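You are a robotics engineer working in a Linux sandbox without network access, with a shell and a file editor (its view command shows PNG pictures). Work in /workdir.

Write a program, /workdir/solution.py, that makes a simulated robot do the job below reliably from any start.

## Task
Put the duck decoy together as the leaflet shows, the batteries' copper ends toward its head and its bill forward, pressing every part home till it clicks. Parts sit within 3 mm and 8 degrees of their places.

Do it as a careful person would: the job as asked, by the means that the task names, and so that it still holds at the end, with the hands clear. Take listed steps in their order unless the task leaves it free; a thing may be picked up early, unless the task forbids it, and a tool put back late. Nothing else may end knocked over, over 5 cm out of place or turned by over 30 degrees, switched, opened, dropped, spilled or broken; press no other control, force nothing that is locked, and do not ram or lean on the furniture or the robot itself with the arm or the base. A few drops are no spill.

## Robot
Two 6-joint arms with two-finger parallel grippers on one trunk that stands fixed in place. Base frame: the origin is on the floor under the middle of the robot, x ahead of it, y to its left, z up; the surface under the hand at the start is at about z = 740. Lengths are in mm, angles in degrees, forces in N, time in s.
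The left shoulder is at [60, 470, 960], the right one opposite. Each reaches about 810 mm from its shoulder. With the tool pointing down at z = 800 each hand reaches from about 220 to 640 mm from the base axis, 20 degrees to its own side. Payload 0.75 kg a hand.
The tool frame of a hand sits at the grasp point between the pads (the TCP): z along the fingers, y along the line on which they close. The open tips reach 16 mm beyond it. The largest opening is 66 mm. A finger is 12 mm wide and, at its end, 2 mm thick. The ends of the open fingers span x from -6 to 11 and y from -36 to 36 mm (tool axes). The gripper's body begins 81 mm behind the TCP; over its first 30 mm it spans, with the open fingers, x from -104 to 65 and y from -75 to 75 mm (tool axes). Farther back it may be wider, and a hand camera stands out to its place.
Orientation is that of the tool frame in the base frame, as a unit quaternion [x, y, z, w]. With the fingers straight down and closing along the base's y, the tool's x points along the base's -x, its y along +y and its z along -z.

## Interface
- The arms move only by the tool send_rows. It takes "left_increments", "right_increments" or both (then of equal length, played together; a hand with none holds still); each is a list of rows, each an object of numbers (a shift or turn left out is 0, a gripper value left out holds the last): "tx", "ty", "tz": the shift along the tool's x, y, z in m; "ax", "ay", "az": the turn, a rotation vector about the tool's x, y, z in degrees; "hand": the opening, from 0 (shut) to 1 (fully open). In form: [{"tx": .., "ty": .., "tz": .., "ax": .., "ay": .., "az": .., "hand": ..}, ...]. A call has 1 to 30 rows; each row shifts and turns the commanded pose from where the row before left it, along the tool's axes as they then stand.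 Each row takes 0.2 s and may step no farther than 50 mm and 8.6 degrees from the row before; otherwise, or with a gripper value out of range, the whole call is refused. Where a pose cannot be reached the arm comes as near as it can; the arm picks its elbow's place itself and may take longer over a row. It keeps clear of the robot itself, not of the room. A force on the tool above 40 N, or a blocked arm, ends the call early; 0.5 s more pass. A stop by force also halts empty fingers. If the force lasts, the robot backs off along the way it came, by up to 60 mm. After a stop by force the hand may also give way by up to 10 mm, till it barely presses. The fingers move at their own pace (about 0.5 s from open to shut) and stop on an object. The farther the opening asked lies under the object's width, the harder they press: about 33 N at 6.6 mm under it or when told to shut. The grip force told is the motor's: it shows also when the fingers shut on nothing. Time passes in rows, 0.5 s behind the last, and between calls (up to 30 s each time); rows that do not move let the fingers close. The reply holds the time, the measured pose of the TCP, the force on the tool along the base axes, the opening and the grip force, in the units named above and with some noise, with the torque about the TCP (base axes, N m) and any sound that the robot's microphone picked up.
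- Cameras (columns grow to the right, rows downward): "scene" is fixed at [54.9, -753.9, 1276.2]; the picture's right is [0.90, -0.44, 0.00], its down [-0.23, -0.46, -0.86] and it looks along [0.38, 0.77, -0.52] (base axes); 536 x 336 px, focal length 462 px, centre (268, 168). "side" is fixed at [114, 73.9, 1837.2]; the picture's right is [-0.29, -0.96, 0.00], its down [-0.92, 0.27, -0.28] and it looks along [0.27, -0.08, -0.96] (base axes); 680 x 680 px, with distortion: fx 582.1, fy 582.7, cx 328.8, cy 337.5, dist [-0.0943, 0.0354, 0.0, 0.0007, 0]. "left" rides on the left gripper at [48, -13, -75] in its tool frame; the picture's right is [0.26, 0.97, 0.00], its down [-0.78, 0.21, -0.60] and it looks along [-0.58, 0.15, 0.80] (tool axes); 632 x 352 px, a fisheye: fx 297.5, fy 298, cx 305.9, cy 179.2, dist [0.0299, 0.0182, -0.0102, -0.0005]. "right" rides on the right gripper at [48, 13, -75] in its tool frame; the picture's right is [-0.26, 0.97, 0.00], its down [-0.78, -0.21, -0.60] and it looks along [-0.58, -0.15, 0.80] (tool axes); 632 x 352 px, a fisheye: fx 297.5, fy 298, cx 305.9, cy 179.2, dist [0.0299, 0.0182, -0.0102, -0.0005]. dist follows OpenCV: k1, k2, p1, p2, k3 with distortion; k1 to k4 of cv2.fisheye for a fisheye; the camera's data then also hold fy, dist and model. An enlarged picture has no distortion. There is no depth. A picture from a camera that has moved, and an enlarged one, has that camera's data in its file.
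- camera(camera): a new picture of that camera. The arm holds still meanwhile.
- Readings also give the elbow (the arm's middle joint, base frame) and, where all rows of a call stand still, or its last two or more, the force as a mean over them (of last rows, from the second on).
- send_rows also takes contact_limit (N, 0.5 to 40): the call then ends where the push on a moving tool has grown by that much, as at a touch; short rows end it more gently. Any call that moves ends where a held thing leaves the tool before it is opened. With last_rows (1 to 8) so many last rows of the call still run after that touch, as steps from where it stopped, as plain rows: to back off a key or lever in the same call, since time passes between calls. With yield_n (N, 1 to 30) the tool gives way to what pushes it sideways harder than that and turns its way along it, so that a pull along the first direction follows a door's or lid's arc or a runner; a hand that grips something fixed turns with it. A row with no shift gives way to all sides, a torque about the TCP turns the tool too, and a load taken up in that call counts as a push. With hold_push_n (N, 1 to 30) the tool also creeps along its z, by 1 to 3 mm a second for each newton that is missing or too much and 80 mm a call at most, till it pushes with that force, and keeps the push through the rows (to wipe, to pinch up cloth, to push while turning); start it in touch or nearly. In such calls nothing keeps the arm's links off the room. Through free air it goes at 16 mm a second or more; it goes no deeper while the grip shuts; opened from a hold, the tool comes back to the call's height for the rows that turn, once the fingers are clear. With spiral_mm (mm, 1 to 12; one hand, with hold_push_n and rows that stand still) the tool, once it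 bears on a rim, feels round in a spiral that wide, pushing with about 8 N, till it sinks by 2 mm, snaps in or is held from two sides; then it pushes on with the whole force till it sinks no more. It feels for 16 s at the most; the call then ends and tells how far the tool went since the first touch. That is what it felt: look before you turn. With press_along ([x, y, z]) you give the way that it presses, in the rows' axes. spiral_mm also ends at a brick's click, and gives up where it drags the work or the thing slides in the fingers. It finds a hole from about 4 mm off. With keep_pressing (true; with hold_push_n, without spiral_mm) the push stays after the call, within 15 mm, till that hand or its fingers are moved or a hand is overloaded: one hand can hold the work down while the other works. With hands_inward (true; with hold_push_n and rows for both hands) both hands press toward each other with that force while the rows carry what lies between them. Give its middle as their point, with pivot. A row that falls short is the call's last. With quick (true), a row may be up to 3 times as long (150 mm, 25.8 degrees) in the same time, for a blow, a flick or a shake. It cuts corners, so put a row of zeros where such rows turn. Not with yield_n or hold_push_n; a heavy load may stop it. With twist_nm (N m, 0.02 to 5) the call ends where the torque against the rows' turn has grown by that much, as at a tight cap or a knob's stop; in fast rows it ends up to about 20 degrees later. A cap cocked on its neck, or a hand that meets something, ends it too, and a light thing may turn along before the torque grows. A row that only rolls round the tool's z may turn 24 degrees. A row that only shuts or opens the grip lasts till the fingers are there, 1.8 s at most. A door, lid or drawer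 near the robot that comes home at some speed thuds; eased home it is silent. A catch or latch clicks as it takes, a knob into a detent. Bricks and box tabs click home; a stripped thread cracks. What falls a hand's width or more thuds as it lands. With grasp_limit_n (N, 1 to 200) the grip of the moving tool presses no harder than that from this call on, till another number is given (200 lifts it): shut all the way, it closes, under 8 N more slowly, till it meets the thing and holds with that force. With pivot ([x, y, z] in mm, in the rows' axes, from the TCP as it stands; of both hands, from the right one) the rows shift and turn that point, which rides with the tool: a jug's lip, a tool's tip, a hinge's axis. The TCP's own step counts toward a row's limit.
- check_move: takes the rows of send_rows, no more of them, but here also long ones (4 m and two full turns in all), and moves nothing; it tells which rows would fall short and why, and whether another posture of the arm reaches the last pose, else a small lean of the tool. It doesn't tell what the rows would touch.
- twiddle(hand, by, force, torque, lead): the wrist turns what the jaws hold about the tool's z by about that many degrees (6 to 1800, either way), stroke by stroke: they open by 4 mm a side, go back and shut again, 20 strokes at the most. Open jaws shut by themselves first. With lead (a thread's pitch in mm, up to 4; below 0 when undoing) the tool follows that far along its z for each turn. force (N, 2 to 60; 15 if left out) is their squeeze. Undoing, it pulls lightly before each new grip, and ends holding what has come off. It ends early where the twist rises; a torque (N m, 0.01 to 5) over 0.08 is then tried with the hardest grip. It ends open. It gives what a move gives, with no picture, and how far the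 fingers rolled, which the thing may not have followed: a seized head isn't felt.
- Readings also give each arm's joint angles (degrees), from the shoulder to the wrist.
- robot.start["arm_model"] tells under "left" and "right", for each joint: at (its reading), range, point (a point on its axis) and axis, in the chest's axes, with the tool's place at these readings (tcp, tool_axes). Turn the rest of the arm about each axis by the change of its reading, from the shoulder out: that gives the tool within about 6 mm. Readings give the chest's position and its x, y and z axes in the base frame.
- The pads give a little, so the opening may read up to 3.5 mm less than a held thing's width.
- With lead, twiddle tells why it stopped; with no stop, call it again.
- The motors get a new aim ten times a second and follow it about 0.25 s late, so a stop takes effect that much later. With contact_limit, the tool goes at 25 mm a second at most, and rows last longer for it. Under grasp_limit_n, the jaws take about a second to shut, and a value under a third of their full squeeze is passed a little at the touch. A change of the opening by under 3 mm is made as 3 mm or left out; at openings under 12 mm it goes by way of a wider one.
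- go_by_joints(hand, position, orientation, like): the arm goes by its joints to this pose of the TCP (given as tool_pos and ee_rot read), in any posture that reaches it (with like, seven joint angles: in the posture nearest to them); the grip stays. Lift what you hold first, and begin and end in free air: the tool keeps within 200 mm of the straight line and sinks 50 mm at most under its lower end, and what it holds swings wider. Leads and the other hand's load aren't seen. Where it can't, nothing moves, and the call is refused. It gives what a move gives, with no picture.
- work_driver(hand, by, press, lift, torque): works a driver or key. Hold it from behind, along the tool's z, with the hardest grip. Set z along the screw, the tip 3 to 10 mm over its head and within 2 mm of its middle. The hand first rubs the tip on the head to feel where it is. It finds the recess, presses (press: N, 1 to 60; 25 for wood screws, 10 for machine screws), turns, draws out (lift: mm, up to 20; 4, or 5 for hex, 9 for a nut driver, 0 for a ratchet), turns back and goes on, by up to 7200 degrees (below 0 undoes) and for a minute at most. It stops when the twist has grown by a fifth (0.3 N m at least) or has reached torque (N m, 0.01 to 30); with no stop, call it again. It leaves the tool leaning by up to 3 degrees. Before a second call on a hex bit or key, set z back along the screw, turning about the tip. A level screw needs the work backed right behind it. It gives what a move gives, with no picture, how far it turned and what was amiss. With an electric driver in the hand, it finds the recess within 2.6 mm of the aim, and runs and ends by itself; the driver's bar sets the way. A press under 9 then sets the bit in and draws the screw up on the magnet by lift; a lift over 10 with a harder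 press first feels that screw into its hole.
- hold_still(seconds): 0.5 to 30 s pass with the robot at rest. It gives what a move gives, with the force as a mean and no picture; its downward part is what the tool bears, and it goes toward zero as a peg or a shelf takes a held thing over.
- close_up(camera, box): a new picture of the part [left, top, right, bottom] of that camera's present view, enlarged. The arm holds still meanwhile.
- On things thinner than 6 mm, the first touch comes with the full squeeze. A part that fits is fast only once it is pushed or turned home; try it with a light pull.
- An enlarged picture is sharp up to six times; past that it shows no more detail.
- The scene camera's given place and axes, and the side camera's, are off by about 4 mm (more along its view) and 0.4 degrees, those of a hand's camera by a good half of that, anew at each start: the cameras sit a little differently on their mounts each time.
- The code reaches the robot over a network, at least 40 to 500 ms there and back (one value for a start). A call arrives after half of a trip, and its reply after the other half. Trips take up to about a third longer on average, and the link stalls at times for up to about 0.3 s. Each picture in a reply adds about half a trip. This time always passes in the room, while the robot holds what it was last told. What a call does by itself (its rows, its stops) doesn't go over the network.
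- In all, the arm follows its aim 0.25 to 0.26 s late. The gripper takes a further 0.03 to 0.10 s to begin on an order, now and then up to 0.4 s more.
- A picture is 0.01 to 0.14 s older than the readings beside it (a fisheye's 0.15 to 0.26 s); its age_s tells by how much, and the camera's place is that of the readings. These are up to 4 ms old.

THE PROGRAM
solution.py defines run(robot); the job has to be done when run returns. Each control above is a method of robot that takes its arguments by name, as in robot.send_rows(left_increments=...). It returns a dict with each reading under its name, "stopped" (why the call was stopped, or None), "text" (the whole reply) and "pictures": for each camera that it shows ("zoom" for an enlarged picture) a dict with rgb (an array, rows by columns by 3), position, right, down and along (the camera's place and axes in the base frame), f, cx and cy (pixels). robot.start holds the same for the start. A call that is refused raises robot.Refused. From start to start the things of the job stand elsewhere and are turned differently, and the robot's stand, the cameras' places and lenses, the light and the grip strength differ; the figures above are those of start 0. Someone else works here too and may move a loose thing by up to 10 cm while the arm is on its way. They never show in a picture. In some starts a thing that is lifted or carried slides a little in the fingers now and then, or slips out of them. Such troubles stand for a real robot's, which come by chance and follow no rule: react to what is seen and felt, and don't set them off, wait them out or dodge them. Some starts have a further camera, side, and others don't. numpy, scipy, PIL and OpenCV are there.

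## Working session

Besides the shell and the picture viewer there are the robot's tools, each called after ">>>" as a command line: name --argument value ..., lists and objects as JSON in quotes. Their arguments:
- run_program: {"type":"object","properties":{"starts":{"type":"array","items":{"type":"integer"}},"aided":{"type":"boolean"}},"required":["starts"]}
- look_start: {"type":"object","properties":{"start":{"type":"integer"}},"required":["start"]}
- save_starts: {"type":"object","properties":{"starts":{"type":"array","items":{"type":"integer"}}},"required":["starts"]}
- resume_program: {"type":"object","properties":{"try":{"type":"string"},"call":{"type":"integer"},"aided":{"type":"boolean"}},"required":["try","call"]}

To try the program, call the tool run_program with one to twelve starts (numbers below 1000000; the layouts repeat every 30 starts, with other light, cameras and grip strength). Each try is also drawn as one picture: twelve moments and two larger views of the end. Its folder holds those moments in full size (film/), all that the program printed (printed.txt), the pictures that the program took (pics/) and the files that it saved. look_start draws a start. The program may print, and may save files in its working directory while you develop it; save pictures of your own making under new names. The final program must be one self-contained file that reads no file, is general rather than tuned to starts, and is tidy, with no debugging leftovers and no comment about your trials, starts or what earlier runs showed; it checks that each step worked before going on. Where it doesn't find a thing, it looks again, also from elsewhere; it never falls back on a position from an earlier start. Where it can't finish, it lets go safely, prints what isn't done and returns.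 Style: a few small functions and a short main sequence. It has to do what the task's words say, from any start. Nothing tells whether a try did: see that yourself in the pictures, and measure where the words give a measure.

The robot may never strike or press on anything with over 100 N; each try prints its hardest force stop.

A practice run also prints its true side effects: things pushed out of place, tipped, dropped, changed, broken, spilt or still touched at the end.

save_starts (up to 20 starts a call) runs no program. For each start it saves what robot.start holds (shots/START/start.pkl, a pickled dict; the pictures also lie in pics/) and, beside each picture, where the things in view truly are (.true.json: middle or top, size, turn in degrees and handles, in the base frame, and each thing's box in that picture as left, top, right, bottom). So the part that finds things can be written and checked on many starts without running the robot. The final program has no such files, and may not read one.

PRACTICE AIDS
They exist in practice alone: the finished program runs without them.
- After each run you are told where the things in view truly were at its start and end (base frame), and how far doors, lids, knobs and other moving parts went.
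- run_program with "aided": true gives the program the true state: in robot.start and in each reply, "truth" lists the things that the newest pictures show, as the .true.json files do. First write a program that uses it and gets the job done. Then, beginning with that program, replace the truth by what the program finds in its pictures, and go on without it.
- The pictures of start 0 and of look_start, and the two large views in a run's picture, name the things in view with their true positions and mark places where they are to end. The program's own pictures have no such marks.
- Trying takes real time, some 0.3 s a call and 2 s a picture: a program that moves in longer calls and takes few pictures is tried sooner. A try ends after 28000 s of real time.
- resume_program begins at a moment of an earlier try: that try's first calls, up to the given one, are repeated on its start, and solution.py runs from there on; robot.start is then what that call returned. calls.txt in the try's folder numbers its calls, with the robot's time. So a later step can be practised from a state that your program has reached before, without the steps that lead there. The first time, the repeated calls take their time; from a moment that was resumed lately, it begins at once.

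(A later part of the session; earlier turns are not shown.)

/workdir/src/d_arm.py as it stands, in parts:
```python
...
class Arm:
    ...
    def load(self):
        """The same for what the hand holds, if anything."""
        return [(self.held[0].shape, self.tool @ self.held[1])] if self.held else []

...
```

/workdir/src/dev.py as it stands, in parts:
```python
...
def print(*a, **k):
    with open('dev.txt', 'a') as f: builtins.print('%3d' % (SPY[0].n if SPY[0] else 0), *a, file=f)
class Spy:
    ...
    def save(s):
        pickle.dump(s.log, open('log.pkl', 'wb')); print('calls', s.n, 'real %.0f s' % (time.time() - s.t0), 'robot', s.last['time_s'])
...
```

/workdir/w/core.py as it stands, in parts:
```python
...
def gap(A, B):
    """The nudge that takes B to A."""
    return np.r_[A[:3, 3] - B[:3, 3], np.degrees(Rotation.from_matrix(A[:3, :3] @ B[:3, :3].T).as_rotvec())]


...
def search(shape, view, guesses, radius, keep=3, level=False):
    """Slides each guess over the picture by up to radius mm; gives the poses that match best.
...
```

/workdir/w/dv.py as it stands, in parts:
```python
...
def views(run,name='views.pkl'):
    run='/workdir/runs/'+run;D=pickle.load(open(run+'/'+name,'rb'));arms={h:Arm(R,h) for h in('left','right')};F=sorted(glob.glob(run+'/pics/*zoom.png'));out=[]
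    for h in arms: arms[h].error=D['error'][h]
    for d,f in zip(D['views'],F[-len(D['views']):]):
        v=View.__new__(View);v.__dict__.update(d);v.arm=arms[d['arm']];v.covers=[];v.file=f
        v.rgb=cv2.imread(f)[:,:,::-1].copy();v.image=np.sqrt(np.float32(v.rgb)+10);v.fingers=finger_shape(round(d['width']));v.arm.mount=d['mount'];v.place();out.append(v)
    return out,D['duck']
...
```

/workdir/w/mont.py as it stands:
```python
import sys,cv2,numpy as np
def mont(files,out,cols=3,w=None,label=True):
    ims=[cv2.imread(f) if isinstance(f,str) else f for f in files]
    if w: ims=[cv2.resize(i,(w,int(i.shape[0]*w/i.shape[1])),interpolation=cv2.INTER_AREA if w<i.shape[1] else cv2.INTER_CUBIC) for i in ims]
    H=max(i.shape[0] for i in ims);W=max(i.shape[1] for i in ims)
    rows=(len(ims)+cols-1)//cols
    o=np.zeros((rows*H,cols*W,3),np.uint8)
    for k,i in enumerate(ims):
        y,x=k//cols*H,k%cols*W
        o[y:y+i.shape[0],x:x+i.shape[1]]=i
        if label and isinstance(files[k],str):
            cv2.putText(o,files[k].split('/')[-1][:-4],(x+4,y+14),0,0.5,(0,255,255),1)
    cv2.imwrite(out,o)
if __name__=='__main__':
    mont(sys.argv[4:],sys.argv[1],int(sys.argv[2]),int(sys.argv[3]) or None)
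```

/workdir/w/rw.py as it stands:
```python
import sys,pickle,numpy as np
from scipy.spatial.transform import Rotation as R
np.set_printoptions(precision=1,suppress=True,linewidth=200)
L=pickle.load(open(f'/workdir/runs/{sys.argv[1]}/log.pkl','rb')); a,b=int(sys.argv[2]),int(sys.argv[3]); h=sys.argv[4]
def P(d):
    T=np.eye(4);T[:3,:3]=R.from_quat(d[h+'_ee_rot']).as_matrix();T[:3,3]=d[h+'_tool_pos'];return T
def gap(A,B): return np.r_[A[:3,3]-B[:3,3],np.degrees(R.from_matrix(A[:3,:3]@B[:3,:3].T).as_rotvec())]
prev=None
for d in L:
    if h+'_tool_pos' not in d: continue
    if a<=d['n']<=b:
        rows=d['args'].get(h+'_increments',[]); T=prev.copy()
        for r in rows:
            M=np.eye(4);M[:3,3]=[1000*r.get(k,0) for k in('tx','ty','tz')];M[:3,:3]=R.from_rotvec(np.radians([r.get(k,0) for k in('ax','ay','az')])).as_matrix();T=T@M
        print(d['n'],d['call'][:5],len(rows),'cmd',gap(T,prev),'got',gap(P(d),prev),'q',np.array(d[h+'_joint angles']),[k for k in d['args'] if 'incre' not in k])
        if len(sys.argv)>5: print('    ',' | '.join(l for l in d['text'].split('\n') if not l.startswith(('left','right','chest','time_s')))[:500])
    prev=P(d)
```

```bash
cd /workdir/src; cat b_vision.py c_models.py; sed -n '78,170p' a_geometry.py
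```

```text
# ---------------------------------------------------------------- seeing

NEAR, WIDE = (12, 8, 4, 3), (16, 12, 8, 4, 3)  # how many pixels off an edge is looked for, round by round


def camera_pose(picture):
    u, _, v = np.linalg.svd(np.c_[picture["right"], picture["down"], picture["along"]])
    return pose(u @ v, picture["position"])


class View:
    """An enlarged picture of a hand's camera, with the things that may cover others in it."""

    def __init__(self, picture, arm, covers=()):
        self.arm, self.read, self.covers = arm, arm.read, list(covers)
        self.f, self.centre = picture["f"], np.array([picture["cx"], picture["cy"]]) - .5
        self.image, self.fingers = np.sqrt(np.float32(picture["rgb"]) + 10), finger_shape(round(arm.width))
        self.place()

    def place(self, correction=np.eye(4)):
        """Sets where the picture was taken from."""
        self.tool, self.camera = correction @ self.arm.sight_line(self.read, self.arm.error)
        self.eye, self.inward = self.camera[:3, 3], inv(self.camera)

    def pixels(self, points):
        X = carry(self.inward, points)
        return X[..., :2] / np.maximum(X[..., 2:], 5) * self.f + self.centre

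    def rays(self, pixels):
        xy = (np.asarray(pixels) - self.centre) / self.f
        return unit(np.concatenate([xy, np.ones_like(xy[..., :1])], axis=-1)) @ self.camera[:3, :3].T

    def shows(self, points):
        """Which points are in the picture, and not covered."""
        u = self.pixels(points)
        seen = np.all((u > 3) & (u < np.array(self.image.shape[1::-1]) - 4), axis=1)
        for shape, T in self.covers + [(self.fingers, self.tool)]:
            seen[seen] = ~shape.hides(T, self.eye, points[seen], -1.)
        return seen & (carry(self.inward, points)[:, 2] > 15)

    def colours(self, points):
        """The logarithms of red, green and blue at a grid of points."""
        return np.log(cv2.remap(self.image, np.float32(self.pixels(points)), None, cv2.INTER_LINEAR) + 1)

    def crossings(self, u, normal, tint, reach):
        """Places and strengths of the colour steps met within reach pixels along each normal."""
        t = np.arange(-reach - 4, reach + 5)[:, None]
        strips = [np.float32(u[:, None] + s * normal[:, None, ::-1] * [1, -1] + t * normal[:, None])
                  for s in (-1.5, 0, 1.5)]
        colour = np.mean([cv2.remap(self.image, m, None, cv2.INTER_LINEAR, None, cv2.BORDER_REPLICATE)
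                          for m in strips], axis=0)
        fall = -gaussian_filter1d(colour, 1., axis=1, order=1)[:, 3:-3]
        any_change = 1 - np.linalg.norm(tint, axis=1, keepdims=True)
        fall = (fall * tint[:, None]).sum(2) + np.linalg.norm(fall, axis=2) * any_change
        a, b, c = fall[:, :-2], fall[:, 1:-1], fall[:, 2:]
        peak = (b > a) & (b >= c) & (b > .06)
        at = np.arange(-reach, reach + 1) + np.where(peak, .5 * (a - c) / np.minimum(a - 2 * b + c, -1e-6), 0)
        return at, np.where(peak, b / (np.abs(b) + .25), 0)


class Match(namedtuple("Match", "pose share least count", defaults=(0., 0., 0))):
    """A fitted pose, the share of its edge points that show (least: in the worst direction), and their number."""
    score = property(lambda self: (self.share - .5) * self.count)


def fit(shape, views, guess, spread, reaches=(16, 8, 4, 3), axes=np.eye(3)):
    """Draws the shape's edges onto those in the views.

    spread says how far the guess may be off, in mm along and degrees about the axes.
    """
    T, scaled = guess, np.kron(np.eye(2), axes) / spread
    prior = scaled @ scaled.T
    for reach in reaches:
        rows = []
        for view in views:
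            X, normal, tint = shape.edges(view, T)
            if len(X):
                u = view.pixels(carry(T, X))
                slope = [((view.pixels(carry(nudge(T, d), X)) - u) * normal).sum(1) * 100 for d in np.eye(6) / 100]
                grain = np.maximum(1, view.f / np.linalg.norm(carry(T, X) - view.eye, axis=1) / 4)[:, None]
                at, strength = view.crossings(u, normal, tint, 2 * reach + 2)
                rows.append((np.transpose(slope) / grain, at / grain, strength, normal))
        if not rows:
            return Match(guess)
        J, at, strength, normal = (np.vstack(column) for column in zip(*rows))
        step, each = np.zeros(6), np.arange(len(J))
        for blur in np.geomspace(reach * .7, max(.9, reach * .2), 6):
            likely = strength * np.exp(-.5 * ((at - (J @ step)[:, None]) / blur) ** 2)
            weight, aim = likely.max(1) / max(blur, 1.5) ** 2, at[each, likely.argmax(1)]
            step = np.linalg.solve(J.T @ (J * weight[:, None]) + prior, J.T @ (weight * aim) - prior @ gap(T, guess))
        T = nudge(T, step)
    met = likely.max(1) > .15
    shares = eigvalsh(normal[met].T @ normal[met], normal.T @ normal + np.eye(2))
    return Match(T, met.mean(), shares[0], len(J))


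def best_fit(shape, views, guesses, *how):
    return max((fit(shape, views, T, *how) for T in guesses), key=lambda m: m.score, default=Match(None))


def search(shape, view, guesses, radius, keep=3, level=False):
    """Slides each guess over the picture by up to radius mm; gives the poses that match best.

    They are swung about the camera, or with level shifted at their height.
    """
    if not guesses:
        return []
    scale = view.f / np.linalg.norm(carry(guesses[len(guesses) // 2], shape.middle) - view.eye)
    coarse = int(np.clip(shape.radius * scale / 12, 2, 6))
    blur, n, found = max(1., coarse * .35), int(radius * scale / coarse) + 1, []
    smooth = cv2.GaussianBlur(view.image, (0, 0), blur)
    gx, gy = (cv2.Sobel(smooth, -1, *d, scale=blur / 8) for d in ((1, 0), (0, 1)))
    energy = np.sum(gx * gx + gy * gy, axis=2) + .03

    @lru_cache(None)
    def response(sector, tint):
        fall = -cv2.addWeighted(gx, np.cos(sector * np.pi / 8), gy, np.sin(sector * np.pi / 8), 0)
        along = np.linalg.norm(fall, axis=2)
        along = np.clip(3 * fall @ np.float32(tint), 0, along) if any(tint) else along
        match = cv2.dilate((along ** 2 / energy) ** 2, np.ones((coarse + 1, coarse + 1)))[::coarse, ::coarse]
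        return np.pad(match - match.mean(), n + 1)

    for T in guesses:
        X, normal, tint = shape.edges(view, T, 2. * coarse)
        if len(X) >= 8:
            cells = np.rint(view.pixels(carry(T, X)) / coarse).astype(int) + 1
            sectors = np.rint(np.arctan2(normal[:, 1], normal[:, 0]) * 8 / np.pi).astype(int) % 16
            score = sum(response(s, tuple(t))[y:y + 2 * n + 1, x:x + 2 * n + 1]
                        for (x, y), s, t in zip(cells, sectors, tint)) / len(X)
            slide = (np.array(np.unravel_index(score.argmax(), score.shape)[::-1]) - n) * coarse
            middle = carry(T, shape.middle)
            was, now = view.rays(view.pixels(middle) + [[0, 0], slide])
            swing = shift(*view.eye) @ turn(*np.degrees(np.cross(was, now))) @ shift(*-view.eye)
            move = shift(*(now / now[2] - was / was[2]) * (middle - view.eye)[2]) if level else swing
            found.append((score.max(), move @ T))
    return [T for _, T in sorted(found, key=lambda f: -f[0])[:keep]]


def better(match, other):
    """The other match if it is clearly better; the farther it is turned, the more clearly."""
    if other.share < .6:
        return match
    margin = max(10, .08 * match.count) * (1 + apart(match.pose, other.pose)[1] / 30)
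    return other if other.score > match.score + margin else match


def widen(shape, views, T, match):
    """The match found near T; if that is poor, one that is turned and shifted well away from T may replace it."""
    if match.share > .8:
        return match
    scatter, middle = np.random.default_rng(0).normal(0, [4, 4, 4, 15, 15, 15], (120, 6)), shift(*shape.middle)
    guesses = search(shape, views[0], [nudge(T @ middle, d) @ inv(middle) for d in scatter], 20, 8)
    other = best_fit(shape, views, guesses, [5, 5, 5, 10, 10, 10], WIDE)
    print('   wide', other.count and gap(other.pose, T), '%.2f' % other.share, other.count, better(match, other) is other)  #dev
    return better(match, other) if other.share > min(.7, match.share + .15) else match


# ---------------------------------------------------------------- what the things look like

# A tint is the change of colour from outside an edge to inside it; the shorter it is, the more any change counts.
LIGHT, DARK, RED, ANY = (.58, .58, .58), (-.58, -.58, -.58), (.8, -.5, -.3), (0, 0, 0)
COPPER, YELLOW, GREEN, BLUE = (.8, -.2, -.6), (.45, .35, -.8), (-.75, .65, .1), (-.6, -.6, .5)
PAPER, GLOSSY_GREEN, MOSTLY_DARK = (-.6, -.1, .8), (-.45, .39, .06), (-.15, -.15, -.15)
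RIM, TABLE = 866, -126  # the height of the bay's rim over the floor, and the table's top in the duck's frame


@lru_cache(None)
def finger_shape(width):
    """The fingers at this opening, in the tool frame."""
    w = width / 2
    finger = np.vstack([rect((-2.8, 7.4), (w, w + 1), 16), rect((-16.7, 15.8), (w + 3, w + 19.4), -25),
                        rect((-26, 28), (w + 3, w + 27), -50), rect((-26, 28), (w + 3, w + 27), -70)])
    return Shape([Solid(finger), Solid(finger * [1, -1, 1])])


@lru_cache(None)
def hand_shape(width):
    """The fingers with their rail, the cameras and the wrist."""
    return Shape(finger_shape(width).solids + [Solid(box(*sides)) for sides in (
        ((-20, 20), (-75, 75), (-92, -70)), ((52, 65), (-26, 26), (-95, -78)),
        ((-110, -45), (-25, 25), (-130, -84)), ((-38, 25), (-28, 28), (-230, -92)))])


@lru_cache(None)
def hand_points(width):
    """Points on the hand, close together on the fingers' ends."""
    fine, fingers = finger_shape(width).skin(4.), finger_shape(width).skin(7.)
    return np.vstack([fine[fine[:, 2] > -28], fingers[fingers[:, 2] <= -28], hand_shape(width).skin(14.)])


FOREARM = Shape([Solid(rod(2, (0, 0, 0), (-20, 320), 44))])


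def duck_shape():
    """The body, from the middle of the bay's rim, x toward the breast."""
    ribs = [(-156, 4, -6, -14), (-120, 32, -5, -45), (-74, 51, -4, -80), (-30, 59, -4, -92), (30, 61, -4, -96),
            (74, 56, -4, -93), (110, 43, -8, -84), (135, 24, -20, -68), (146, 4, -38, -48)]
    hull = np.vstack([ring(0, (x, 0, (top + low) / 2), wide, (top - low) / 2, 12) for x, wide, top, low in ribs])
    x, y = hull[:, 0], hull[:, 1]
    flank = np.vstack([hull[(abs(x) <= 74) & (y > 31)], box((-74, 74), (31, 34), (-80, 0))])
    solids = [Solid(flank), Solid(flank * [1, -1, 1]), Solid(hull[x <= -74]), Solid(hull[x >= 74]),
              Solid(box((71, 74), (-34, 34), (-35, 0))), Solid(box((-74, -71), (-34, 34), (-35, 0))),
              Solid(box((-74, 74), (-34, 34), (-90, -36))), Solid(rod(2, (107, 0, 0), (-20, .4), 18.2)),
              Solid(box((-62, 92), (-52, 52), (TABLE, TABLE + 6)))]
    for side in (1, -1):
        solids += [Solid(rod(1, (37.2, 0, -41.8), (side * 56, side * 71.8), 9.9), DARK),
                   Solid(rod(1, (37.2, 0, -41.8), (side * 71, side * 88.8), 3.9), ANY)]
    lines = [(rect((-71, 71), (-31, 31), 0), DARK), (ring(2, (107, 0, .4), 11.2), DARK),
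             (ring(2, (107, 0, 1.8), 18.3), ANY), (rect((66.3, 70.3), (-9, 9), -7), LIGHT),
             (rect((-41.9, -37.9), (-9, 9), -7), LIGHT), (rect((-66.7, -46.9), (-15.9, 15.9), -23.6), LIGHT),
             (rect((-19, -4.6), (19.8, 22.6), -33.3), LIGHT), (rect((-27.6, 3.9), (-5.7, 5.7), -30), LIGHT),
             (rect((24.3, 55.9), (-5.7, 5.7), -30), LIGHT), (rect((47.8, 62.2), (19.8, 22.6), -33.3), RED),
             (rect((53.6, 56.4), (14, 28.4), -33.3), RED)]
    lines += [(rect((-58, -55.6), (y - .8, y + .8), -33.1), LIGHT) for y in (-7.5, -2.5, 2.5, 7.5)]
    return Shape(solids, lines)


def head_shape():
    """From the middle of the collar's underside, x toward the bill."""
    ball = np.vstack([ring(0, (np.sin(a), 0, 0), np.cos(a), n=24) for a in np.radians(range(-84, 85, 12))])
    bill = [ring(0, (26, 0, 39.4), 12.3, 11.1), ring(0, (70.8, 0, 28.1), 4.4, 3.9), ring(0, (73.8, 0, 27.6), 2.1)]
    return Shape([Solid(ball * [31.1, 20.6, 22.6] + [6.4, 0, 40.2], GLOSSY_GREEN), Solid(np.vstack(bill), YELLOW),
                  Solid(np.r_[ring(2, (0, 0, 5), 17.5), ring(2, (0, 0, 32), 14.1)], GLOSSY_GREEN),
                  Solid(rod(2, (0, 0, 0), (0, 5), 18.3), LIGHT),
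                  Solid(np.r_[rod(2, (0, 0, 0), (-14, 0), 10.9), ring(2, (0, 0, -16), 8.9)], DARK)],
                 [(ring(1, (18, y, 47), 3), DARK) for y in (-18.2, 18.2)])


def hatch_shape():
    """From the middle of the plate's underside."""
    chevron = np.array([(-.8, 28, 3.7), (8.1, 0, 3.7), (-.8, -28, 3.7), (.8, -28, 3.7), (9.7, 0, 3.7), (.8, 28, 3.7)])
    return Shape([Solid(box((-75, 75), (-35, 35), (0, 2.9))), Solid(box((-70, 70), (-30, 30), (-7, 0))),
                  Solid(box((-23.5, 23.5), (-6, 6), (3, 18)))],
                 [(rect((-75, 75), (-35, 35), 3), ANY), (rect((-23.4, 23.4), (-5.7, 5.7), 18.2), ANY),
                  (rect((-70, 70), (-30, 30), -7), ANY), (rect((-68, 68), (-28, 28), -7), DARK)]
                 + [((chevron + [x, 0, 0]) * [end, 1, 1], DARK) for x in (28, 42, 56) for end in (1, -1)])


def wing_shape():
    """From the hub's mouth, y toward the tip, z out of the brown side."""
    outline = [(8.4, 34), (29.4, 47), (40.4, 73), (41.4, 119), (35.4, 166), (21.4, 199), (7.4, 215), (-.6, 219),
               (-8.6, 217), (-14.6, 211), (-29.6, 184), (-39.6, 145), (-42.6, 95), (-36.6, 58), (-8.6, 34)]
    return Shape([Solid(np.r_[rod(1, (0, 0, 0), (0, 42.4), 7.8), ring(1, (0, 52, 0), 3)], DARK),
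                  Solid([(x, y, z) for x, y in outline for z in (-1.7, 1.5)], ANY)],
                 [(rect((-37.3, -8.8), (58.7, 115.7), 1.7), BLUE), (ring(1, (0, 0, 0), 4.35), DARK)])


DUCK, HEAD, HATCH, WING = duck_shape(), head_shape(), hatch_shape(), wing_shape()
BATTERY = Shape([Solid(np.r_[rod(0, (0, 0, 0), (-24.4, 7), 12.9), ring(0, (-25, 0, 0), 12.3)], MOSTLY_DARK),
                 Solid(np.r_[rod(0, (0, 0, 0), (7, 22.9), 12.9), ring(0, (23.5, 0, 0), 12.3)], COPPER)],
                [(ring(0, (-25.1, 0, 0), 10), LIGHT), (ring(0, (24.8, 0, 0), 3.5), ANY)])
CASE = Shape([Solid(box((-6.8, 6.8), (-12.8, 12.8), (-12, 12)), YELLOW)])
RECEIVER = Shape(CASE.solids, [(rect((-4, 4), (-9, 9), 12.5), DARK)])
LEAFLET = Shape([Solid(np.r_[rect((0, 193), (-210, 210), 0), rect((135, 139), (-210, 210), 265)])],
                [(np.array([(0, -210, 1), (0, 210, 1), (135, 210, 265), (135, -210, 265)]) + [-.5, 0, .3], PAPER)])
# To keep clear of, in the duck's frame: the receiver's socket, the block, the wings' pads, the wall, the neighbours.
FIXTURES = Shape([Solid(box((115, 164), (-153, -104), (TABLE, TABLE + 22))),
                  Solid(box((420, 450), (-2000, 2000), (TABLE, 600)))]
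                 + [Solid(box(x, np.multiply(y, side), z)) for side in (1, -1) for x, y, z in (
                     ((-66.7, -46.9), (13.4, 15.9), (-36, -23.6)), ((-141, -71), (198, 305), (TABLE, TABLE + 17)),
                     ((-400, 450), (495, 2000), (TABLE, TABLE + 50)), ((145, 450), (600, 2000), (TABLE, 145)))])
# The robot's own stand, in the base frame.
STAND = Shape([Solid(box((-400, 185), (-640, 640), (700, 838)))]
              + [Solid(rod(2, (60, y, 0), (838, 1000), 85)) for y in (-470, 470)])


# ---------------------------------------------------------------- shapes

def box(x, y, z):
    return np.array(list(product(x, y, z)), float)


def rect(x, y, z):
    return box(x, y, [z])[[0, 2, 3, 1]]


def ring(axis, centre, a, b=None, n=28):
    """A circle or ellipse round the axis 0, 1 or 2."""
    t = np.linspace(0, 2 * np.pi, n, endpoint=False)
    return np.roll(np.c_[a * np.cos(t), (b or a) * np.sin(t), 0 * t], axis + 1, axis=1) + centre


def rod(axis, centre, ends, radius):
    return np.vstack([ring(axis, centre + np.eye(3)[axis] * end, radius) for end in ends])


class Solid:
    """A convex body. With a tint, its outline is looked for in pictures."""

    def __init__(self, points, tint=None):
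        hull = ConvexHull(points)
        self.points, self.faces, self.tint = hull.points[hull.vertices], hull.points[hull.simplices], tint
        self.planes = np.unique(hull.equations.round(4), axis=0)
        self.low, self.high = hull.min_bound, hull.max_bound

    def hides(self, eye, points, slack):
        a = self.planes[:, :3] @ eye + self.planes[:, 3] + slack
        b = (points - eye) @ self.planes[:, :3].T
        t = -a / np.where(np.abs(b) < 1e-9, 1e-9, b)
        return np.where(b < 0, t, 0).max(1) < np.minimum(np.where(b >= 0, t, 1).min(1), 1)

    def distance(self, points, limit):
        near = points[np.all((points > self.low - limit) & (points < self.high + limit), axis=1)]
        return (near @ self.planes[:, :3].T + self.planes[:, 3]).max(1).min(initial=limit)


class Shape:
    """Convex solids and, for the cameras, closed lines (points, tint) on them."""

    def __init__(self, solids, lines=()):
        self.solids, self.lines = solids, list(lines)
        self.points = np.vstack([s.points for s in solids])
        self.middle = (self.points.min(0) + self.points.max(0)) / 2
        self.radius = np.linalg.norm(self.points - self.middle, axis=1).max()

    @lru_cache(None)
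    def skin(self, spacing=9.):
        """Points all over the surface."""
        found = []
        for face in np.vstack([s.faces for s in self.solids]):
            n = int(np.linalg.norm(face - np.roll(face, 1, 0), axis=1).max() / spacing * 1.5) + 1
            found.append(np.array([(i, j, n - i - j) for i in range(n + 1) for j in range(n + 1 - i)]) @ face / n)
        found = np.vstack(found)
        found = found[np.argsort(-np.linalg.norm(found - self.middle, axis=1))]
        return found[np.unique(np.floor(found / spacing), axis=0, return_index=True)[1]]

    def distance(self, T, points, limit):
        """How near the points come to the shape at pose T, up to limit; below 0 is inside."""
        points = carry(inv(T), points)
        points = points[np.linalg.norm(points - self.middle, axis=1) < self.radius + limit]
        return min(s.distance(points, limit) for s in self.solids) if len(points) else limit

    def hides(self, T, eye, points, slack=.3):
        eye, points = carry(inv(T), eye), carry(inv(T), points)
        return np.any([s.hides(eye, points, slack) for s in self.solids], axis=0)

    def edges(self, view, T, spacing=5.):
        """Visible edge points (shape's frame), with their outward normals in the picture and their tints."""
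        lines, found = list(self.lines), []
        for s in self.solids:
            if s.tint:
                outline = cv2.convexHull(np.float32(view.pixels(carry(T, s.points))), returnPoints=False)
                lines.append((s.points[outline[:, 0]], s.tint))
        for P, tint in lines:
            P = np.vstack([P, P[:1]])
            u = view.pixels(carry(T, P))
            step = np.diff(u, axis=0)
            sense = np.sign(np.sum(u[:-1, 0] * step[:, 1] - u[:-1, 1] * step[:, 0]))
            run = np.r_[0, np.cumsum(np.minimum(np.linalg.norm(step, axis=1), 900))]
            at = np.arange(spacing / 2, run[-1], spacing)
            k = np.searchsorted(run, at) - 1
            X = P[k] + (P[k + 1] - P[k]) * ((at - run[k]) / (run[k + 1] - run[k]))[:, None]
            found.append(np.c_[X, unit(step[k])[:, ::-1] * [sense, -sense], np.tile(tint, (len(k), 1))])
        found = np.vstack(found)
        found = found[view.shows(carry(T, found[:, :3]))]
        found = found[~self.hides(T, view.eye, carry(T, found[:, :3]))]
        return found[:, :3], found[:, 3:5], found[:, 5:]
```

```bash
cd /workdir; cat w/slips.py | head -30; python3 w/slips.py 039 042; python3 w/rw.py 042_start97 289 294 right; ls runs/042_start97/pics | sed -n '1,3p'; ls runs/042_start97/pics | wc -l
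```

```text
import sys,glob,pickle,numpy as np,re
for t in sys.argv[1:]:
  for f in sorted(glob.glob(f'/workdir/runs/{t}_start*/log.pkl')):
    L=pickle.load(open(f,'rb'))
    dev=open(f.replace('log.pkl','dev.txt')).read().split('\n')
    for i,d in enumerate(L):
        if 'held thing left' in str(d.get('stopped')):
            side='left' if 'left_increments' in d['args'] else 'right'
            rows=d['args'].get(side+'_increments',[])
            m=re.search(r'row (\d+)',d['stopped']); k=int(m[1]) if m else 0
            r=rows[max(k-2,0)] if rows else {}
            sp=np.linalg.norm([r.get(a,0) for a in('tx','ty','tz')])*5000
            part=[l for l in dev if re.match(r' *\d+ (battery|receiver|hatch|head|wing) \d+',l) and int(l.split()[0])<=d['n']][-1]
            nxt=[l for l in dev if re.match(r' *\d+ (battery|receiver|hatch|head|wing) \d+',l) and int(l.split()[0])>d['n']]
            p=np.array(d[side+'_tool_pos'])
            q=np.array(re.findall(r'\[([^\]]*)\]',nxt[0])[-1].split(),float) if nxt else None
            print(f.split('/')[3],d['n'],part.split()[1],side,'row',k,'/',len(rows),'v %.0f'%sp,'at',p.round(),'z',__import__('scipy.spatial.transform').spatial.transform.Rotation.from_quat(d[side+'_ee_rot']).as_matrix()[:,2].round(1),'->',q is not None and (q-p).round())
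039_start93 212 receiver right row 17 / 17 v 169 at [ 371. -104.  916.] z [-0.3  0.  -1. ] -> [ -8.   0. -70.]
042_start100 103 battery right row 7 / 8 v 51 at [ 478. -249.  800.] z [-0.4  0.8 -0.5] -> [-24.  47. -51.]
042_start100 122 battery right row 9 / 9 v 43 at [ 456. -204.  824.] z [-0.1 -0.1 -1. ] -> [ 19.  15. -75.]
042_start101 104 battery right row 8 / 9 v 156 at [389. -52. 888.] z [-0.4  0.8 -0.4] -> [ -75.  -74. -134.]
042_start123 320 head right row 10 / 11 v 43 at [ 483. -465.  796.] z [-0.7  0.1 -0.7] -> [ -6.   9. -41.]
042_start123 342 head right row 19 / 30 v 82 at [ 528. -301.  896.] z [ 0.2 -0.1 -1. ] -> [  14.   23. -139.]
042_start97 293 head right row 10 / 23 v 56 at [ 409. -315.  869.] z [ 0.6 -0.6 -0.5] -> False
042_start98 269 hatch left row 4 / 17 v 187 at [556. 236. 894.] z [-0.  -0.5 -0.9] -> [ -20.   67. -155.]
042_start98 313 hatch left row 10 / 10 v 50 at [581. 277. 829.] z [-0.1 -0.5 -0.8] -> [-10.  -6. -89.]
289 send_ 9 cmd [ 0.1 33.  68.   2.2 -1.8  0.8] got [-6.3 25.3 53.9  0.7 -0.1  0.4] q [ 42.3  17.    0.  121.5 -24.3  52.1 130.6] []
291 hold_ 0 cmd [0. 0. 0. 0. 0. 0.] got [ 0.7  1.   1.1  0.2 -0.1  0.1] q [ 42.4  16.9   0.  121.3 -24.3  52.1 130.6] ['seconds']
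292 go_by 0 cmd [0. 0. 0. 0. 0. 0.] got [0.2 0.1 0.6 0.  0.  0. ] q [ 42.4  16.8   0.  121.3 -24.2  52.2 130.5] ['hand', 'position', 'like', 'orientation']
293 send_ 23 cmd [  77.3  164.9  115.8 -122.   -13.6  101.6] got [ 69.9 -11.7  49.4 -42.8  -2.6  53.8] q [ 50.   21.6   0.  121.4 -67.8  64.8 106.5] []
294 go_by 0 cmd [0. 0. 0. 0. 0. 0.] got [-0.5 -0.3 -0.3  0.   0.1 -0. ] q [ 50.   21.6   0.  121.4 -67.6  64.9 106.4] ['hand', 'position', 'like', 'orientation']
000_left.json
000_left.png
000_right.json
222
```

```bash
cd /workdir/runs/042_start97/pics; ls | awk -F_ '$1>=300 && $1<=420' | grep png | tr '\n' ' '; python3 - <<'EOF'
from PIL import Image
ims=[Image.open(f'{n}_zoom.png') for n in ('304','395','408','344')]
print([i.size for i in ims])
W=Image.new('RGB',(1400,900))
for k,i in enumerate(ims):
    i.thumbnail((700,450)); W.paste(i,(k%2*700,k//2*450))
W.save('/workdir/w/gap.png')
EOF
```

```text
302_zoom.png 305_zoom.png 323_zoom.png 331_zoom.png 336_zoom.png 347_zoom.png 351_zoom.png 354_zoom.png 357_zoom.png 360_zoom.png 363_zoom.png 367_zoom.png 370_zoom.png 375_zoom.png 380_zoom.png 383_zoom.png 387_zoom.png 390_zoom.png 393_zoom.png 396_zoom.png 401_zoom.png 407_zoom.png 412_zoom.png 417_zoom.png 420_zoom.png Traceback (most recent call last):
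  File "<stdin>", line 2, in <module>
    fp = builtins.open(filename, "rb")
FileNotFoundError: [Errno 2] No such file or directory: '304_zoom.png'
```

View /workdir/w/gap.png

```text
The path /workdir/w/gap.png does not exist. Please provide a valid path.
```

```bash
cd /workdir/runs/042_start97/pics; cat ../../../w/sv.py | head -30; ls *zoom.png | tail -55 | tr '\n' ' '; python3 - <<'EOF'
import pickle
V=pickle.load(open('../views.pkl','rb'))['views']; print(len(V),[v['n'] for v in V[-55:]])
EOF
```

```text
from dv import *
import sys,core
from mont import mont
ims=[]
cols,w=int(sys.argv[1]),int(sys.argv[2])
for a in sys.argv[3:]:
    if '_' in a: V,duck=views(a);run=a;continue
    raw=a.endswith('r');n=int(a.rstrip('r'));v=min(V,key=lambda v:abs(v.n-n))
    im=draw(v,[] if raw else [(getattr(core,k),v.camera@T) for k,(T,sc) in getattr(v,'fits',{}).items() if sc>0],scale=w/v.rgb.shape[1])
    cv2.putText(im,'%s %d'%(run,v.n),(4,14),0,.5,(0,255,255),1);ims.append(im)
mont(ims,'/workdir/w/a.png',cols)
331_zoom.png 336_zoom.png 347_zoom.png 351_zoom.png 354_zoom.png 357_zoom.png 360_zoom.png 363_zoom.png 367_zoom.png 370_zoom.png 375_zoom.png 380_zoom.png 383_zoom.png 387_zoom.png 390_zoom.png 393_zoom.png 396_zoom.png 401_zoom.png 407_zoom.png 412_zoom.png 417_zoom.png 420_zoom.png 423_zoom.png 427_zoom.png 430_zoom.png 433_zoom.png 436_zoom.png 441_zoom.png 446_zoom.png 450_zoom.png 455_zoom.png 460_zoom.png 463_zoom.png 468_zoom.png 471_zoom.png 477_zoom.png 482_zoom.png 487_zoom.png 492_zoom.png 496_zoom.png 501_zoom.png 506_zoom.png 511_zoom.png 514_zoom.png 520_zoom.png 525_zoom.png 530_zoom.png 533_zoom.png 536_zoom.png 542_zoom.png 545_zoom.png 548_zoom.png 553_zoom.png 558_zoom.png 561_zoom.png 105 [285, 290, 301, 304, 307, 310, 313, 316, 319, 322, 327, 332,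 335, 338, 341, 344, 347, 352, 357, 362, 367, 370, 373, 376, 379, 382, 385, 390, 395, 398, 403, 408, 411, 416, 419, 424, 429, 434, 439, 442, 447, 452, 457, 460, 465, 470, 475, 478, 481, 486, 489, 492, 497, 502, 505]
```

```bash
cd /workdir/w; export OMP_NUM_THREADS=1 OPENBLAS_NUM_THREADS=1; cat dv.py; python3 sv.py 2 640 042_start97 304r 395r 408r 344r
```

```text
from core import *
import pickle,glob,json
np.set_printoptions(precision=2,suppress=True,linewidth=220)
START=pickle.load(open('/workdir/shots/0/start.pkl','rb'))
class R:
    start=START
    hold_still=camera=staticmethod(lambda **k:START)
def views(run,name='views.pkl'):
    run='/workdir/runs/'+run;D=pickle.load(open(run+'/'+name,'rb'));arms={h:Arm(R,h) for h in('left','right')};F=sorted(glob.glob(run+'/pics/*zoom.png'));out=[]
    for h in arms: arms[h].error=D['error'][h]
    for d,f in zip(D['views'],F[-len(D['views']):]):
        v=View.__new__(View);v.__dict__.update(d);v.arm=arms[d['arm']];v.covers=[];v.file=f
        v.rgb=cv2.imread(f)[:,:,::-1].copy();v.image=np.sqrt(np.float32(v.rgb)+10);v.fingers=finger_shape(round(d['width']));v.arm.mount=d['mount'];v.place();out.append(v)
    return out,D['duck']
def draw(v,items,scale=1.,gamma=.7,crop=None,dots=True):
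    im=cv2.resize((255*(v.rgb[:,:,::-1]/255)**gamma).astype(np.uint8),None,fx=scale,fy=scale,interpolation=cv2.INTER_CUBIC)
    for shape,T in items:
        X,n,tint=shape.edges(v,T)
        if not len(X): continue
        u=v.pixels(carry(T,X));at,s=v.crossings(u,n,tint,4);ok=(s*np.exp(-.5*(at/.9)**2)).max(1)>.15
        for p,o in zip(u,ok): cv2.circle(im,tuple(((p+.5)*scale*16-8).astype(int).tolist()),16,(0,255,0) if o else (255,0,255),-1,cv2.LINE_AA,4)
    if crop is not None: x0,y0,x1,y1=(np.array(crop)*scale).astype(int);im=im[y0:y1,x0:x1]
    return im
```

View /workdir/w/a.png

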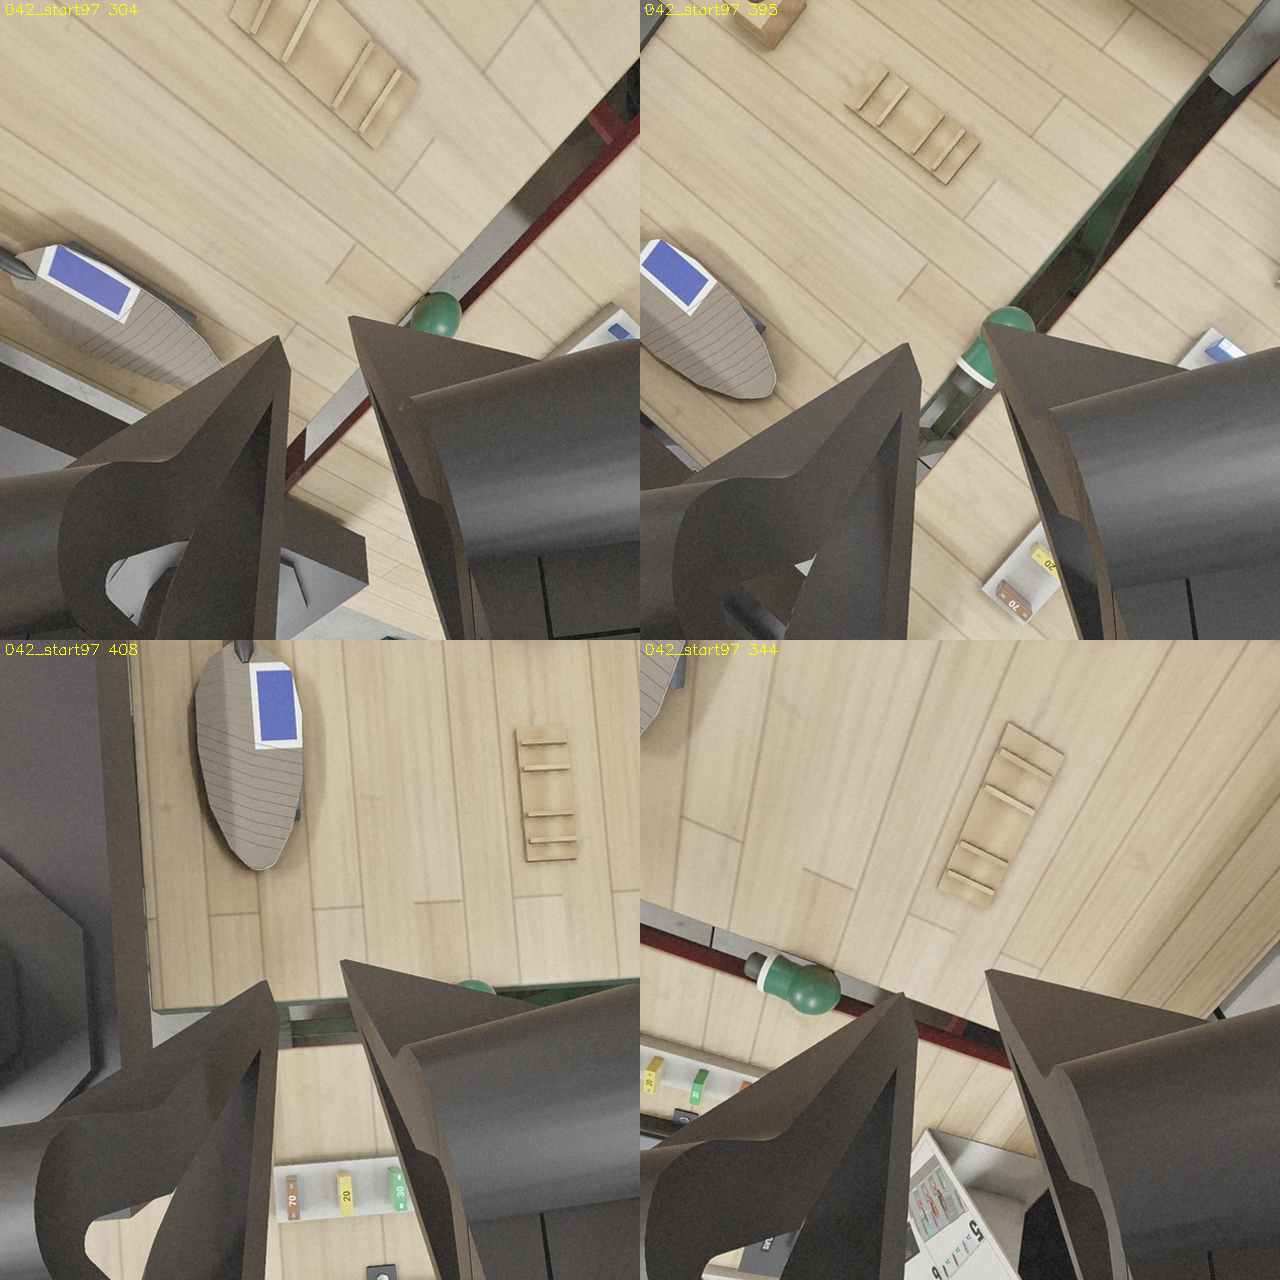

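```bash
cd /workdir; awk '/STATE s2/,/STATE s3/' runs/042_start120/dev.txt | tr -s ' ' | cut -c1-190 | grep -vE 'back|opened|settle|at grasp|duck|wide| in [0-9-]'; echo;  awk '/STATE s2/,/STATE s3/' runs/042_start100/dev.txt | tr -s ' ' | cut -c1-190 | grep -E 'receiver [0-9]|in hand|label'; for s in 99 100; do grep -B8 -A3 'pop' runs/042_start$s/dev.txt | tr -s ' ' | cut -c1-150; done
```

```text
152 STATE s2 call 152 time 391.2 real 391
153 receiver 23 L25[ 0. 0. -1.] R26[-0.1 0.9 -0.3] R26[-0. 0. -1.] [413.4 258. 746.9]
159 look receiver [-0.9 -0.2 1.6 -1.5 -3.6 -0.3] 0.94 204
162 width 23.7 25 [ 0. 0.2 -0.7 -0.1 -0.1 0.3] [-2.1 0.8 4. ]
164 in hand [-0.9 0.1 2.3 1.2 2. 0.4] 1.00 47 slid [-1.1 0.2 2.6 0.7 2.5 0.3] 0.98 46
165 receiver 45 held R26[-0.3 0.9 0.2] L14[ 0.8 -0.6 -0.3] R26[-0. 0.9 -0.3] R26[-0. 0. -1.] [ 368. -155. 924.]
168 in hand [-0.1 0. 0.2 0.6 0.7 0.1] 0.98 46 slid [-0.1 0. 0.1 0.3 1.4 0.1] 0.98 47
173 look receiver [-1.4 0.6 -2.4 1.2 1.6 -1. ] 0.84 211
177 width 24.9 26 [-0.2 0.6 -0.4 -0.3 -0.4 -0.1] [ 1.4 -0.2 0.3]
182 in hand [ 0.8 0.8 1.6 -0.7 3.1 -0. ] 0.97 63 slid [ 0.9 0.9 1.6 -0.4 4.2 0.2] 0.98 62
183 receiver 31 held L14[ 0.2 -1. -0.1] R26[0.2 1. 0. ] R26[ 0. -0. -1.] [423.3 100. 903.1]
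189 in hand [ 0.3 0.3 -1.4 -1.1 -1.2 -0.5] 0.92 78 slid [ 0.3 -0. -1.5 1.1 -2.9 0.8] 0.94 65
193 look receiver [-1.5 -0.5 -4.2 -1.8 0.1 -0.1] 0.99 108
196 width 12.9 14 [ 1.3 -0.5 -0.3 0.1 0.1 0.2] [-1.9 0.7 1.6]
201 in hand [-1.9 0.1 0.2 -1.8 0.3 -1.8] 1.00 23 slid [-2.5 0.3 1.3 -0.7 2.4 -1.1] 1.00 23
202 receiver 50 held R26[ 0.8 0.6 -0.1] L25[ 0.2 -1. -0.1] R26[ 0.5 0.4 -0.7] R26[-0. 0. -1.] [392.4 138.1 921.1]
207 in hand [ 0.4 -0.1 -0.4 1.5 0.8 1.2] 1.00 24 slid [ 0.8 -0.3 -1. 0.4 -0.8 0.6] 1.00 24
212 look receiver [ 0.1 1.5 0.9 1.5 -0.2 0.4] 0.98 190
216 width 24.9 26 [ 0.2 0.1 0.7 0.3 0. -0.3] [-1.3 -2.7 3.1]
221 in hand [-1.7 0.7 1.1 -1.8 -0. -0.7] 1.00 77 slid [-1.8 0.6 1.4 -1.3 -0.1 -0.5] 1.00 77
222 receiver 31 held L14[-0.2 -0.9 -0.4] R26[-0.1 1. -0.2] R26[-0. 0. -1.] [416.6 130.6 907.1]
227 in hand [ 0. -0.2 0.2 1.4 0.4 0.2] 1.00 77 slid [ 0.2 -0.1 -0.1 0.8 0.6 -0.1] 1.00 77
231 look receiver [ 0.4 -1. 1. -0.8 -0.5 0. ] 0.99 97
235 width 12.9 14 [ 1.2 0.3 -0.7 0. -0.4 -0.1] [-0.6 2. 0.6]
240 in hand [-1.4 -0.3 0.2 -0.2 0.5 0.1] 1.00 28 slid [-1.4 -0.4 0.3 -0.1 0.6 0.4] 1.00 28
241 receiver 44 held R26[-0.3 0.8 -0.4] L14[ 0.9 -0.4 -0.3] R26[ 0. 1. -0.1] R26[-0. 0. -1.] [ 355. -144.3 939.1]
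247 in hand [-0.4 0.4 0.8 0. 0.7 -0.5] 1.00 27 slid [-0.6 0.5 1.3 0. 0.7 -0.2] 1.00 27
251 look receiver [ 0.5 1. -0.2 0.6 0.2 -0.7] 0.99 192
255 width 24.9 26 [-0.4 0.2 0.3 0.1 0.2 0.1] [-0.2 -0.8 1.8]
260 in hand [-0.4 0.9 0.7 0.6 -0.6 0.2] 0.90 82 slid [-0.5 0.8 0.8 0.4 -0.6 0.1] 0.89 82
261 receiver 31 held L14[-0.2 -0.9 -0.4] R26[ 0. 1. -0.2] R26[-0. 0. -1.] [ 370.8 159.6 1007.2]
268 in hand [-1. -0.1 1.4 0.1 -0.8 0.1] 0.97 80 slid [-1. -0.2 1.5 -0.4 -0.8 -0.1] 0.97 80
272 look receiver [-0.3 -0.2 0.5 -0. -1.9 1.8] 0.98 111
275 width 12.9 14 [-0.2 0.8 -0.8 -0.1 0.1 -0.1] [0.1 2.2 1.1]
280 in hand [-1. -0.1 -0.1 0.3 -1.2 1.1] 1.00 28 slid [-1. 0. 0.1 0.4 -1.7 0.5] 1.00 26
281 receiver 18 held R26[0. 1. 0.2] R26[-0. 0. -1.] [ 375.6 -134.1 969.9]
287 in hand [-0.4 0. 0.7 -0.7 0.1 -0.6] 0.93 27 slid [-0.7 0.1 1.3 -0.4 0.4 -0.5] 0.93 27
291 look receiver [ 1.4 0.3 1.1 1.6 -0. -0.5] 0.98 187
295 width 24.9 26 [ 0.6 -0.1 0.4 0. 0.1 -0.1] [-1.5 -2.2 -0.3]
300 in hand [-0.2 0.6 0.5 -0.5 0.4 -0.3] 1.00 81 slid [-0.2 0.6 0.6 -0.4 0.4 -0.3] 1.00 81
301 receiver 3 held R26[ 0. -0. -1.] [372.2 -7.7 843.4]
306 in hand [ 0.1 0. -0.1 0. -0. 0. ] 0.85 82 slid [ 0.7 0.1 -1.3 0.7 -0.6 0.5] 1.00 83
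309 second [-0.4 0.1 0.8 -0.1 -0.3 0.1] 2 0.94 115
316 above [-1.2 -1.9 -1.6 -0.5 0.2 -0.1] F [-1. -0.6 -0.3]
319 press 8 [-0.2 0.2 2.6 0.3 -0.2 0.1] F [-1.8 -1.5 8.4] 24.9 False [0. 0. 0.]
320 press 14 [-0.3 0.2 2.5 0.3 -0.2 0.1] F [ 0.2 1.1 13.6] 24.9 False [0. 0. 0.]
321 ** snap None []
321 press 20 [-0.1 0.7 1.6 0.4 -0.3 0.1] F [ 3.9 4.4 19.5] 24.9 True [0. 0. 0.]
322 press 0 [-0.3 0.7 1.7 0.2 -0.1 0.1] F [-1.3 -1.5 -9.9] 24.9 True [0. 0. 0.]
327 look receiver [ 0.1 1. 1. 0.9 -0.8 0.1] 0.94 173
327 STATE s3 call 327 time 824.1 real 785

258 receiver 34 L26[ 0.1 -0.3 -1. ] R25[0.2 0.9 0.2] L26[-0. -0.8 -0.6] L26[-0.3 -0. -1. ] [457.9 221. 747.4]
267 in hand [-1.1 -0.2 0.1 0.4 -1.2 -0. ] 0.98 49 slid [-1. -0.2 -0. -0. -0.3 -0.1] 1.00 48
268 receiver 38 held R25[0.2 1. 0.2] L26[ 0.8 -0.4 -0.4] L26[-0.5 -0. -0.9] [350.7 -71.4 957.8]
271 in hand [1.1 0.3 2.2 0. 3.9 0.2] 0.98 50 slid [ 1.1 0.4 2.1 -0.4 4.5 -0.2] 1.00 50
284 in hand [-1.6 0.5 0.8 -1.3 5.7 0.4] 0.98 48 slid [-1.5 0.6 0.6 -0.7 6.3 0.5] 0.98 49
285 receiver 47 held L26[-0.1 -0.9 -0.4] R25[-0.3 0.9 0.1] L26[-0.2 -0.7 -0.7] L26[-0.3 -0. -1. ] [343.8 -85.6 953.5]
291 in hand [ 0.1 -0. -0.4 0.2 -2.7 0.1] 0.96 49 slid [-0.4 -0.2 1. -0.6 -6.8 -0. ] 0.96 49
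303 in hand [ 1. -0.4 0.4 0.6 0.8 1.1] 1.00 47 slid [ 1.1 -0.5 0.2 0.3 1.1 0.9] 1.00 47
304 receiver 33 held R25[-0.2 1. 0.2] L26[ 0.6 -0.4 -0.7] L26[-0.3 -0. -1. ] [ 387. -132.1 917.4]
309 in hand [-0.6 0.3 0.9 0.5 0.2 -0.2] 1.00 46 slid [-0.6 0.3 0.7 0.2 0.5 -0.3] 1.00 46
321 in hand [-1.6 0.2 3. 2.4 -0.4 0.8] 1.00 45 slid [-1.8 0.1 3.3 0.4 0.2 0.2] 0.96 45
322 receiver 22 held L26[ 0. -0.9 -0.5] L26[-0. -0. -1.] [361.1 -51. 962.5]
328 in hand [-0.1 -0.1 0.5 1.4 -1.9 0.1] 0.96 46 slid [ 0.3 0.2 -1.9 0.7 15.9 0.7] 0.95 58
341 in hand [-0.5 0.1 2.1 0.3 1. 0.4] 0.97 77 slid [-0.5 0.1 2.3 0.4 1.2 0.5] 0.99 77
342 receiver 2 held L26[ 0. 0. -1.] [371.1 97.5 841.7]
347 in hand [ 0.1 0. -0.2 0. 0.2 -0. ] 0.97 77 slid [ 0.6 -0.1 -1.2 -0.1 0.2 -0.1] 0.99 79
198 in 8 [ 1.6 0.3 1.6 -0.3 -0.7 0.1] F [ 3. -0.4 1.2] 24.8 False
199 in 3 [ 1.5 -0.1 2. -0.5 -0.4 0.3] F [ 2.1 -0.6 1.5] 24.8 False
200 in -2 [ 1.5 0.3 2.5 -0.6 -0.5 0.3] F [-0.4 2.2 5.3] 24.8 False
201 press 8 [ 1.7 0.3 -0.1 -0.5 -0.6 0.1] F [ 0.5 -1.2 8.2] 24.8 False [0. 0. 0.]
202 press 14 [ 1.7 0.3 -0.2 -0.5 -0.5 0.1] F [ 1.1 -0.7 12.3] 24.8 False [-0. -0. 0.]
203 ** snap None []
203 press 20 [ 1.7 0.3 -0.8 -0.5 -0.5 0.1] F [ 5.8 -5.6 19.9] 24.8 True [-0. -0. 0.]
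204 press 0 [ 1.4 0.4 -0.4 -0.3 -0.3 0.2] F [ 3.1 -2.1 -5.9] 24.8 True [-0. -0. 0.]
205 ** pop None []
205 opened [-0.3 0.5 0.1]
206 back [-1.1 -1.1 -7.9]
207 poke left [ 0. -0. -1.]
236 in 18 [0.1 0.3 0. 0. 0. 0.2] F [ 1.6 -1.5 0.3] 25.0 False
237 in 13 [ 0.8 -0.3 -0. 0. 0. 0.2] F [ 0.6 -0.6 1. ] 25.0 False
238 in 8 [ 0.6 -0.2 -0.3 0. 0. 0.2] F [ 0.5 -1.4 1. ] 25.0 False
239 in 3 [ 0.6 0. -0.4 -0.1 -0. 0.3] F [ 1. -0.8 1.6] 25.0 False
240 in -2 [ 1. -0.2 2.6 0.1 -0. -0.2] F [-0.6 2.2 6.7] 25.0 False
241 ** snap None []
241 press 8 [ 1.2 -0.1 -0.4 0.1 -0.1 -0.3] F [-0.6 -0.6 10.9] 25.0 True [0. 0. 0.]
242 press 0 [ 0.7 -0.1 -0.4 0.1 -0. -0.3] F [ 0.7 0. -1.5] 25.0 True [0. 0. 0.]
243 ** pop None []
243 opened [0.2 0.1 0. ]
244 back [-0.1 -0.5 -7.9]
245 poke left [ 0. 0. -1.]
```

```bash
cd /workdir; python3 w/sm.py 036 037 038 039 042 > w/sm.txt 2>&1 || true; for t in 036 037 038 039 042; do python3 w/sm.py $t; done > w/sm.txt; python3 - <<'EOF'
import re,collections
rows=[l for l in open('/workdir/w/sm.txt')]
print(len(rows))
for s in range(7):
    H=[];I=[];S=0
    for l in rows:
        m=re.search(r's%d:\d+ ([^|]*)'%s,l)
        if m:
            t=re.sub(r'\[[^\]]*\]','',m[1]);H.append(len(re.findall(r'H[LR]\d',t)));I.append(len(re.findall(r'\bI\b',t)));S+=m[1].count('held thing')+m[1].count('slipped')
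    print(s,'H',sorted(collections.Counter(H).items()),'I',sorted(collections.Counter(I).items()),'slips',S)
print(collections.Counter(re.sub(r'^\d+ ','',x) for l in rows for x in re.findall(r'\[([^\]]*)\]',l)).most_common())
EOF
```

```text
40
0 H [(0, 15), (1, 23), (2, 2)] I [(1, 38), (2, 2)] slips 4
1 H [(0, 17), (1, 20), (2, 3)] I [(1, 36), (2, 2), (3, 1), (5, 1)] slips 0
2 H [(1, 15), (2, 21), (3, 1), (4, 2), (7, 1)] I [(0, 1), (1, 35), (2, 3), (3, 1)] slips 5
3 H [(0, 38), (1, 1)] I [(1, 34), (2, 3), (3, 1), (4, 1)] slips 6
4 H [(0, 9), (1, 24), (2, 3), (3, 3)] I [(0, 1), (1, 29), (2, 6), (3, 2), (5, 1)] slips 4
5 H [(0, 38)] I [(1, 35), (2, 3)] slips 0
6 H [(2, 35), (3, 3)] I [(1, 35), (2, 2), (4, 1)] slips 0
[('head is not as it was seen before', 10), ('left arm : held thing left tool; comma', 10), ('right arm : held thing left tool; comm', 9), ('wing caught on its way in', 8), ('wing is not as it was seen before', 8), ('battery caught on its way in', 8), ('receiver is not as it was seen before', 7), ('head caught on its way in', 6), ('hatch caught on its way in', 5), ('battery is not as it was seen before', 5), ('battery is not where it should be', 3), ('head has not clicked', 3), ('fingers missed hatch', 2), ('left arm cannot go straight on from he', 1), ('hatch is not as it was seen before', 1), ('fingers missed receiver', 1), ('receiver is not in sight', 1), ('rows must be a list of 1 to 30 entries', 1), ('hatch has slid in fingers', 1), ("right hand's camera does not make out ", 1), ('no hand can take hatch from where it s', 1), ('battery has slid in fingers', 1), ('fingers missed battery', 1), ('receiver has slid in fingers', 1), ('hatch is not where it should be', 1), ('head is not in sight', 1), ('receiver caught on its way in', 1), ('right arm cannot go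 straight on from h', 1)]
```

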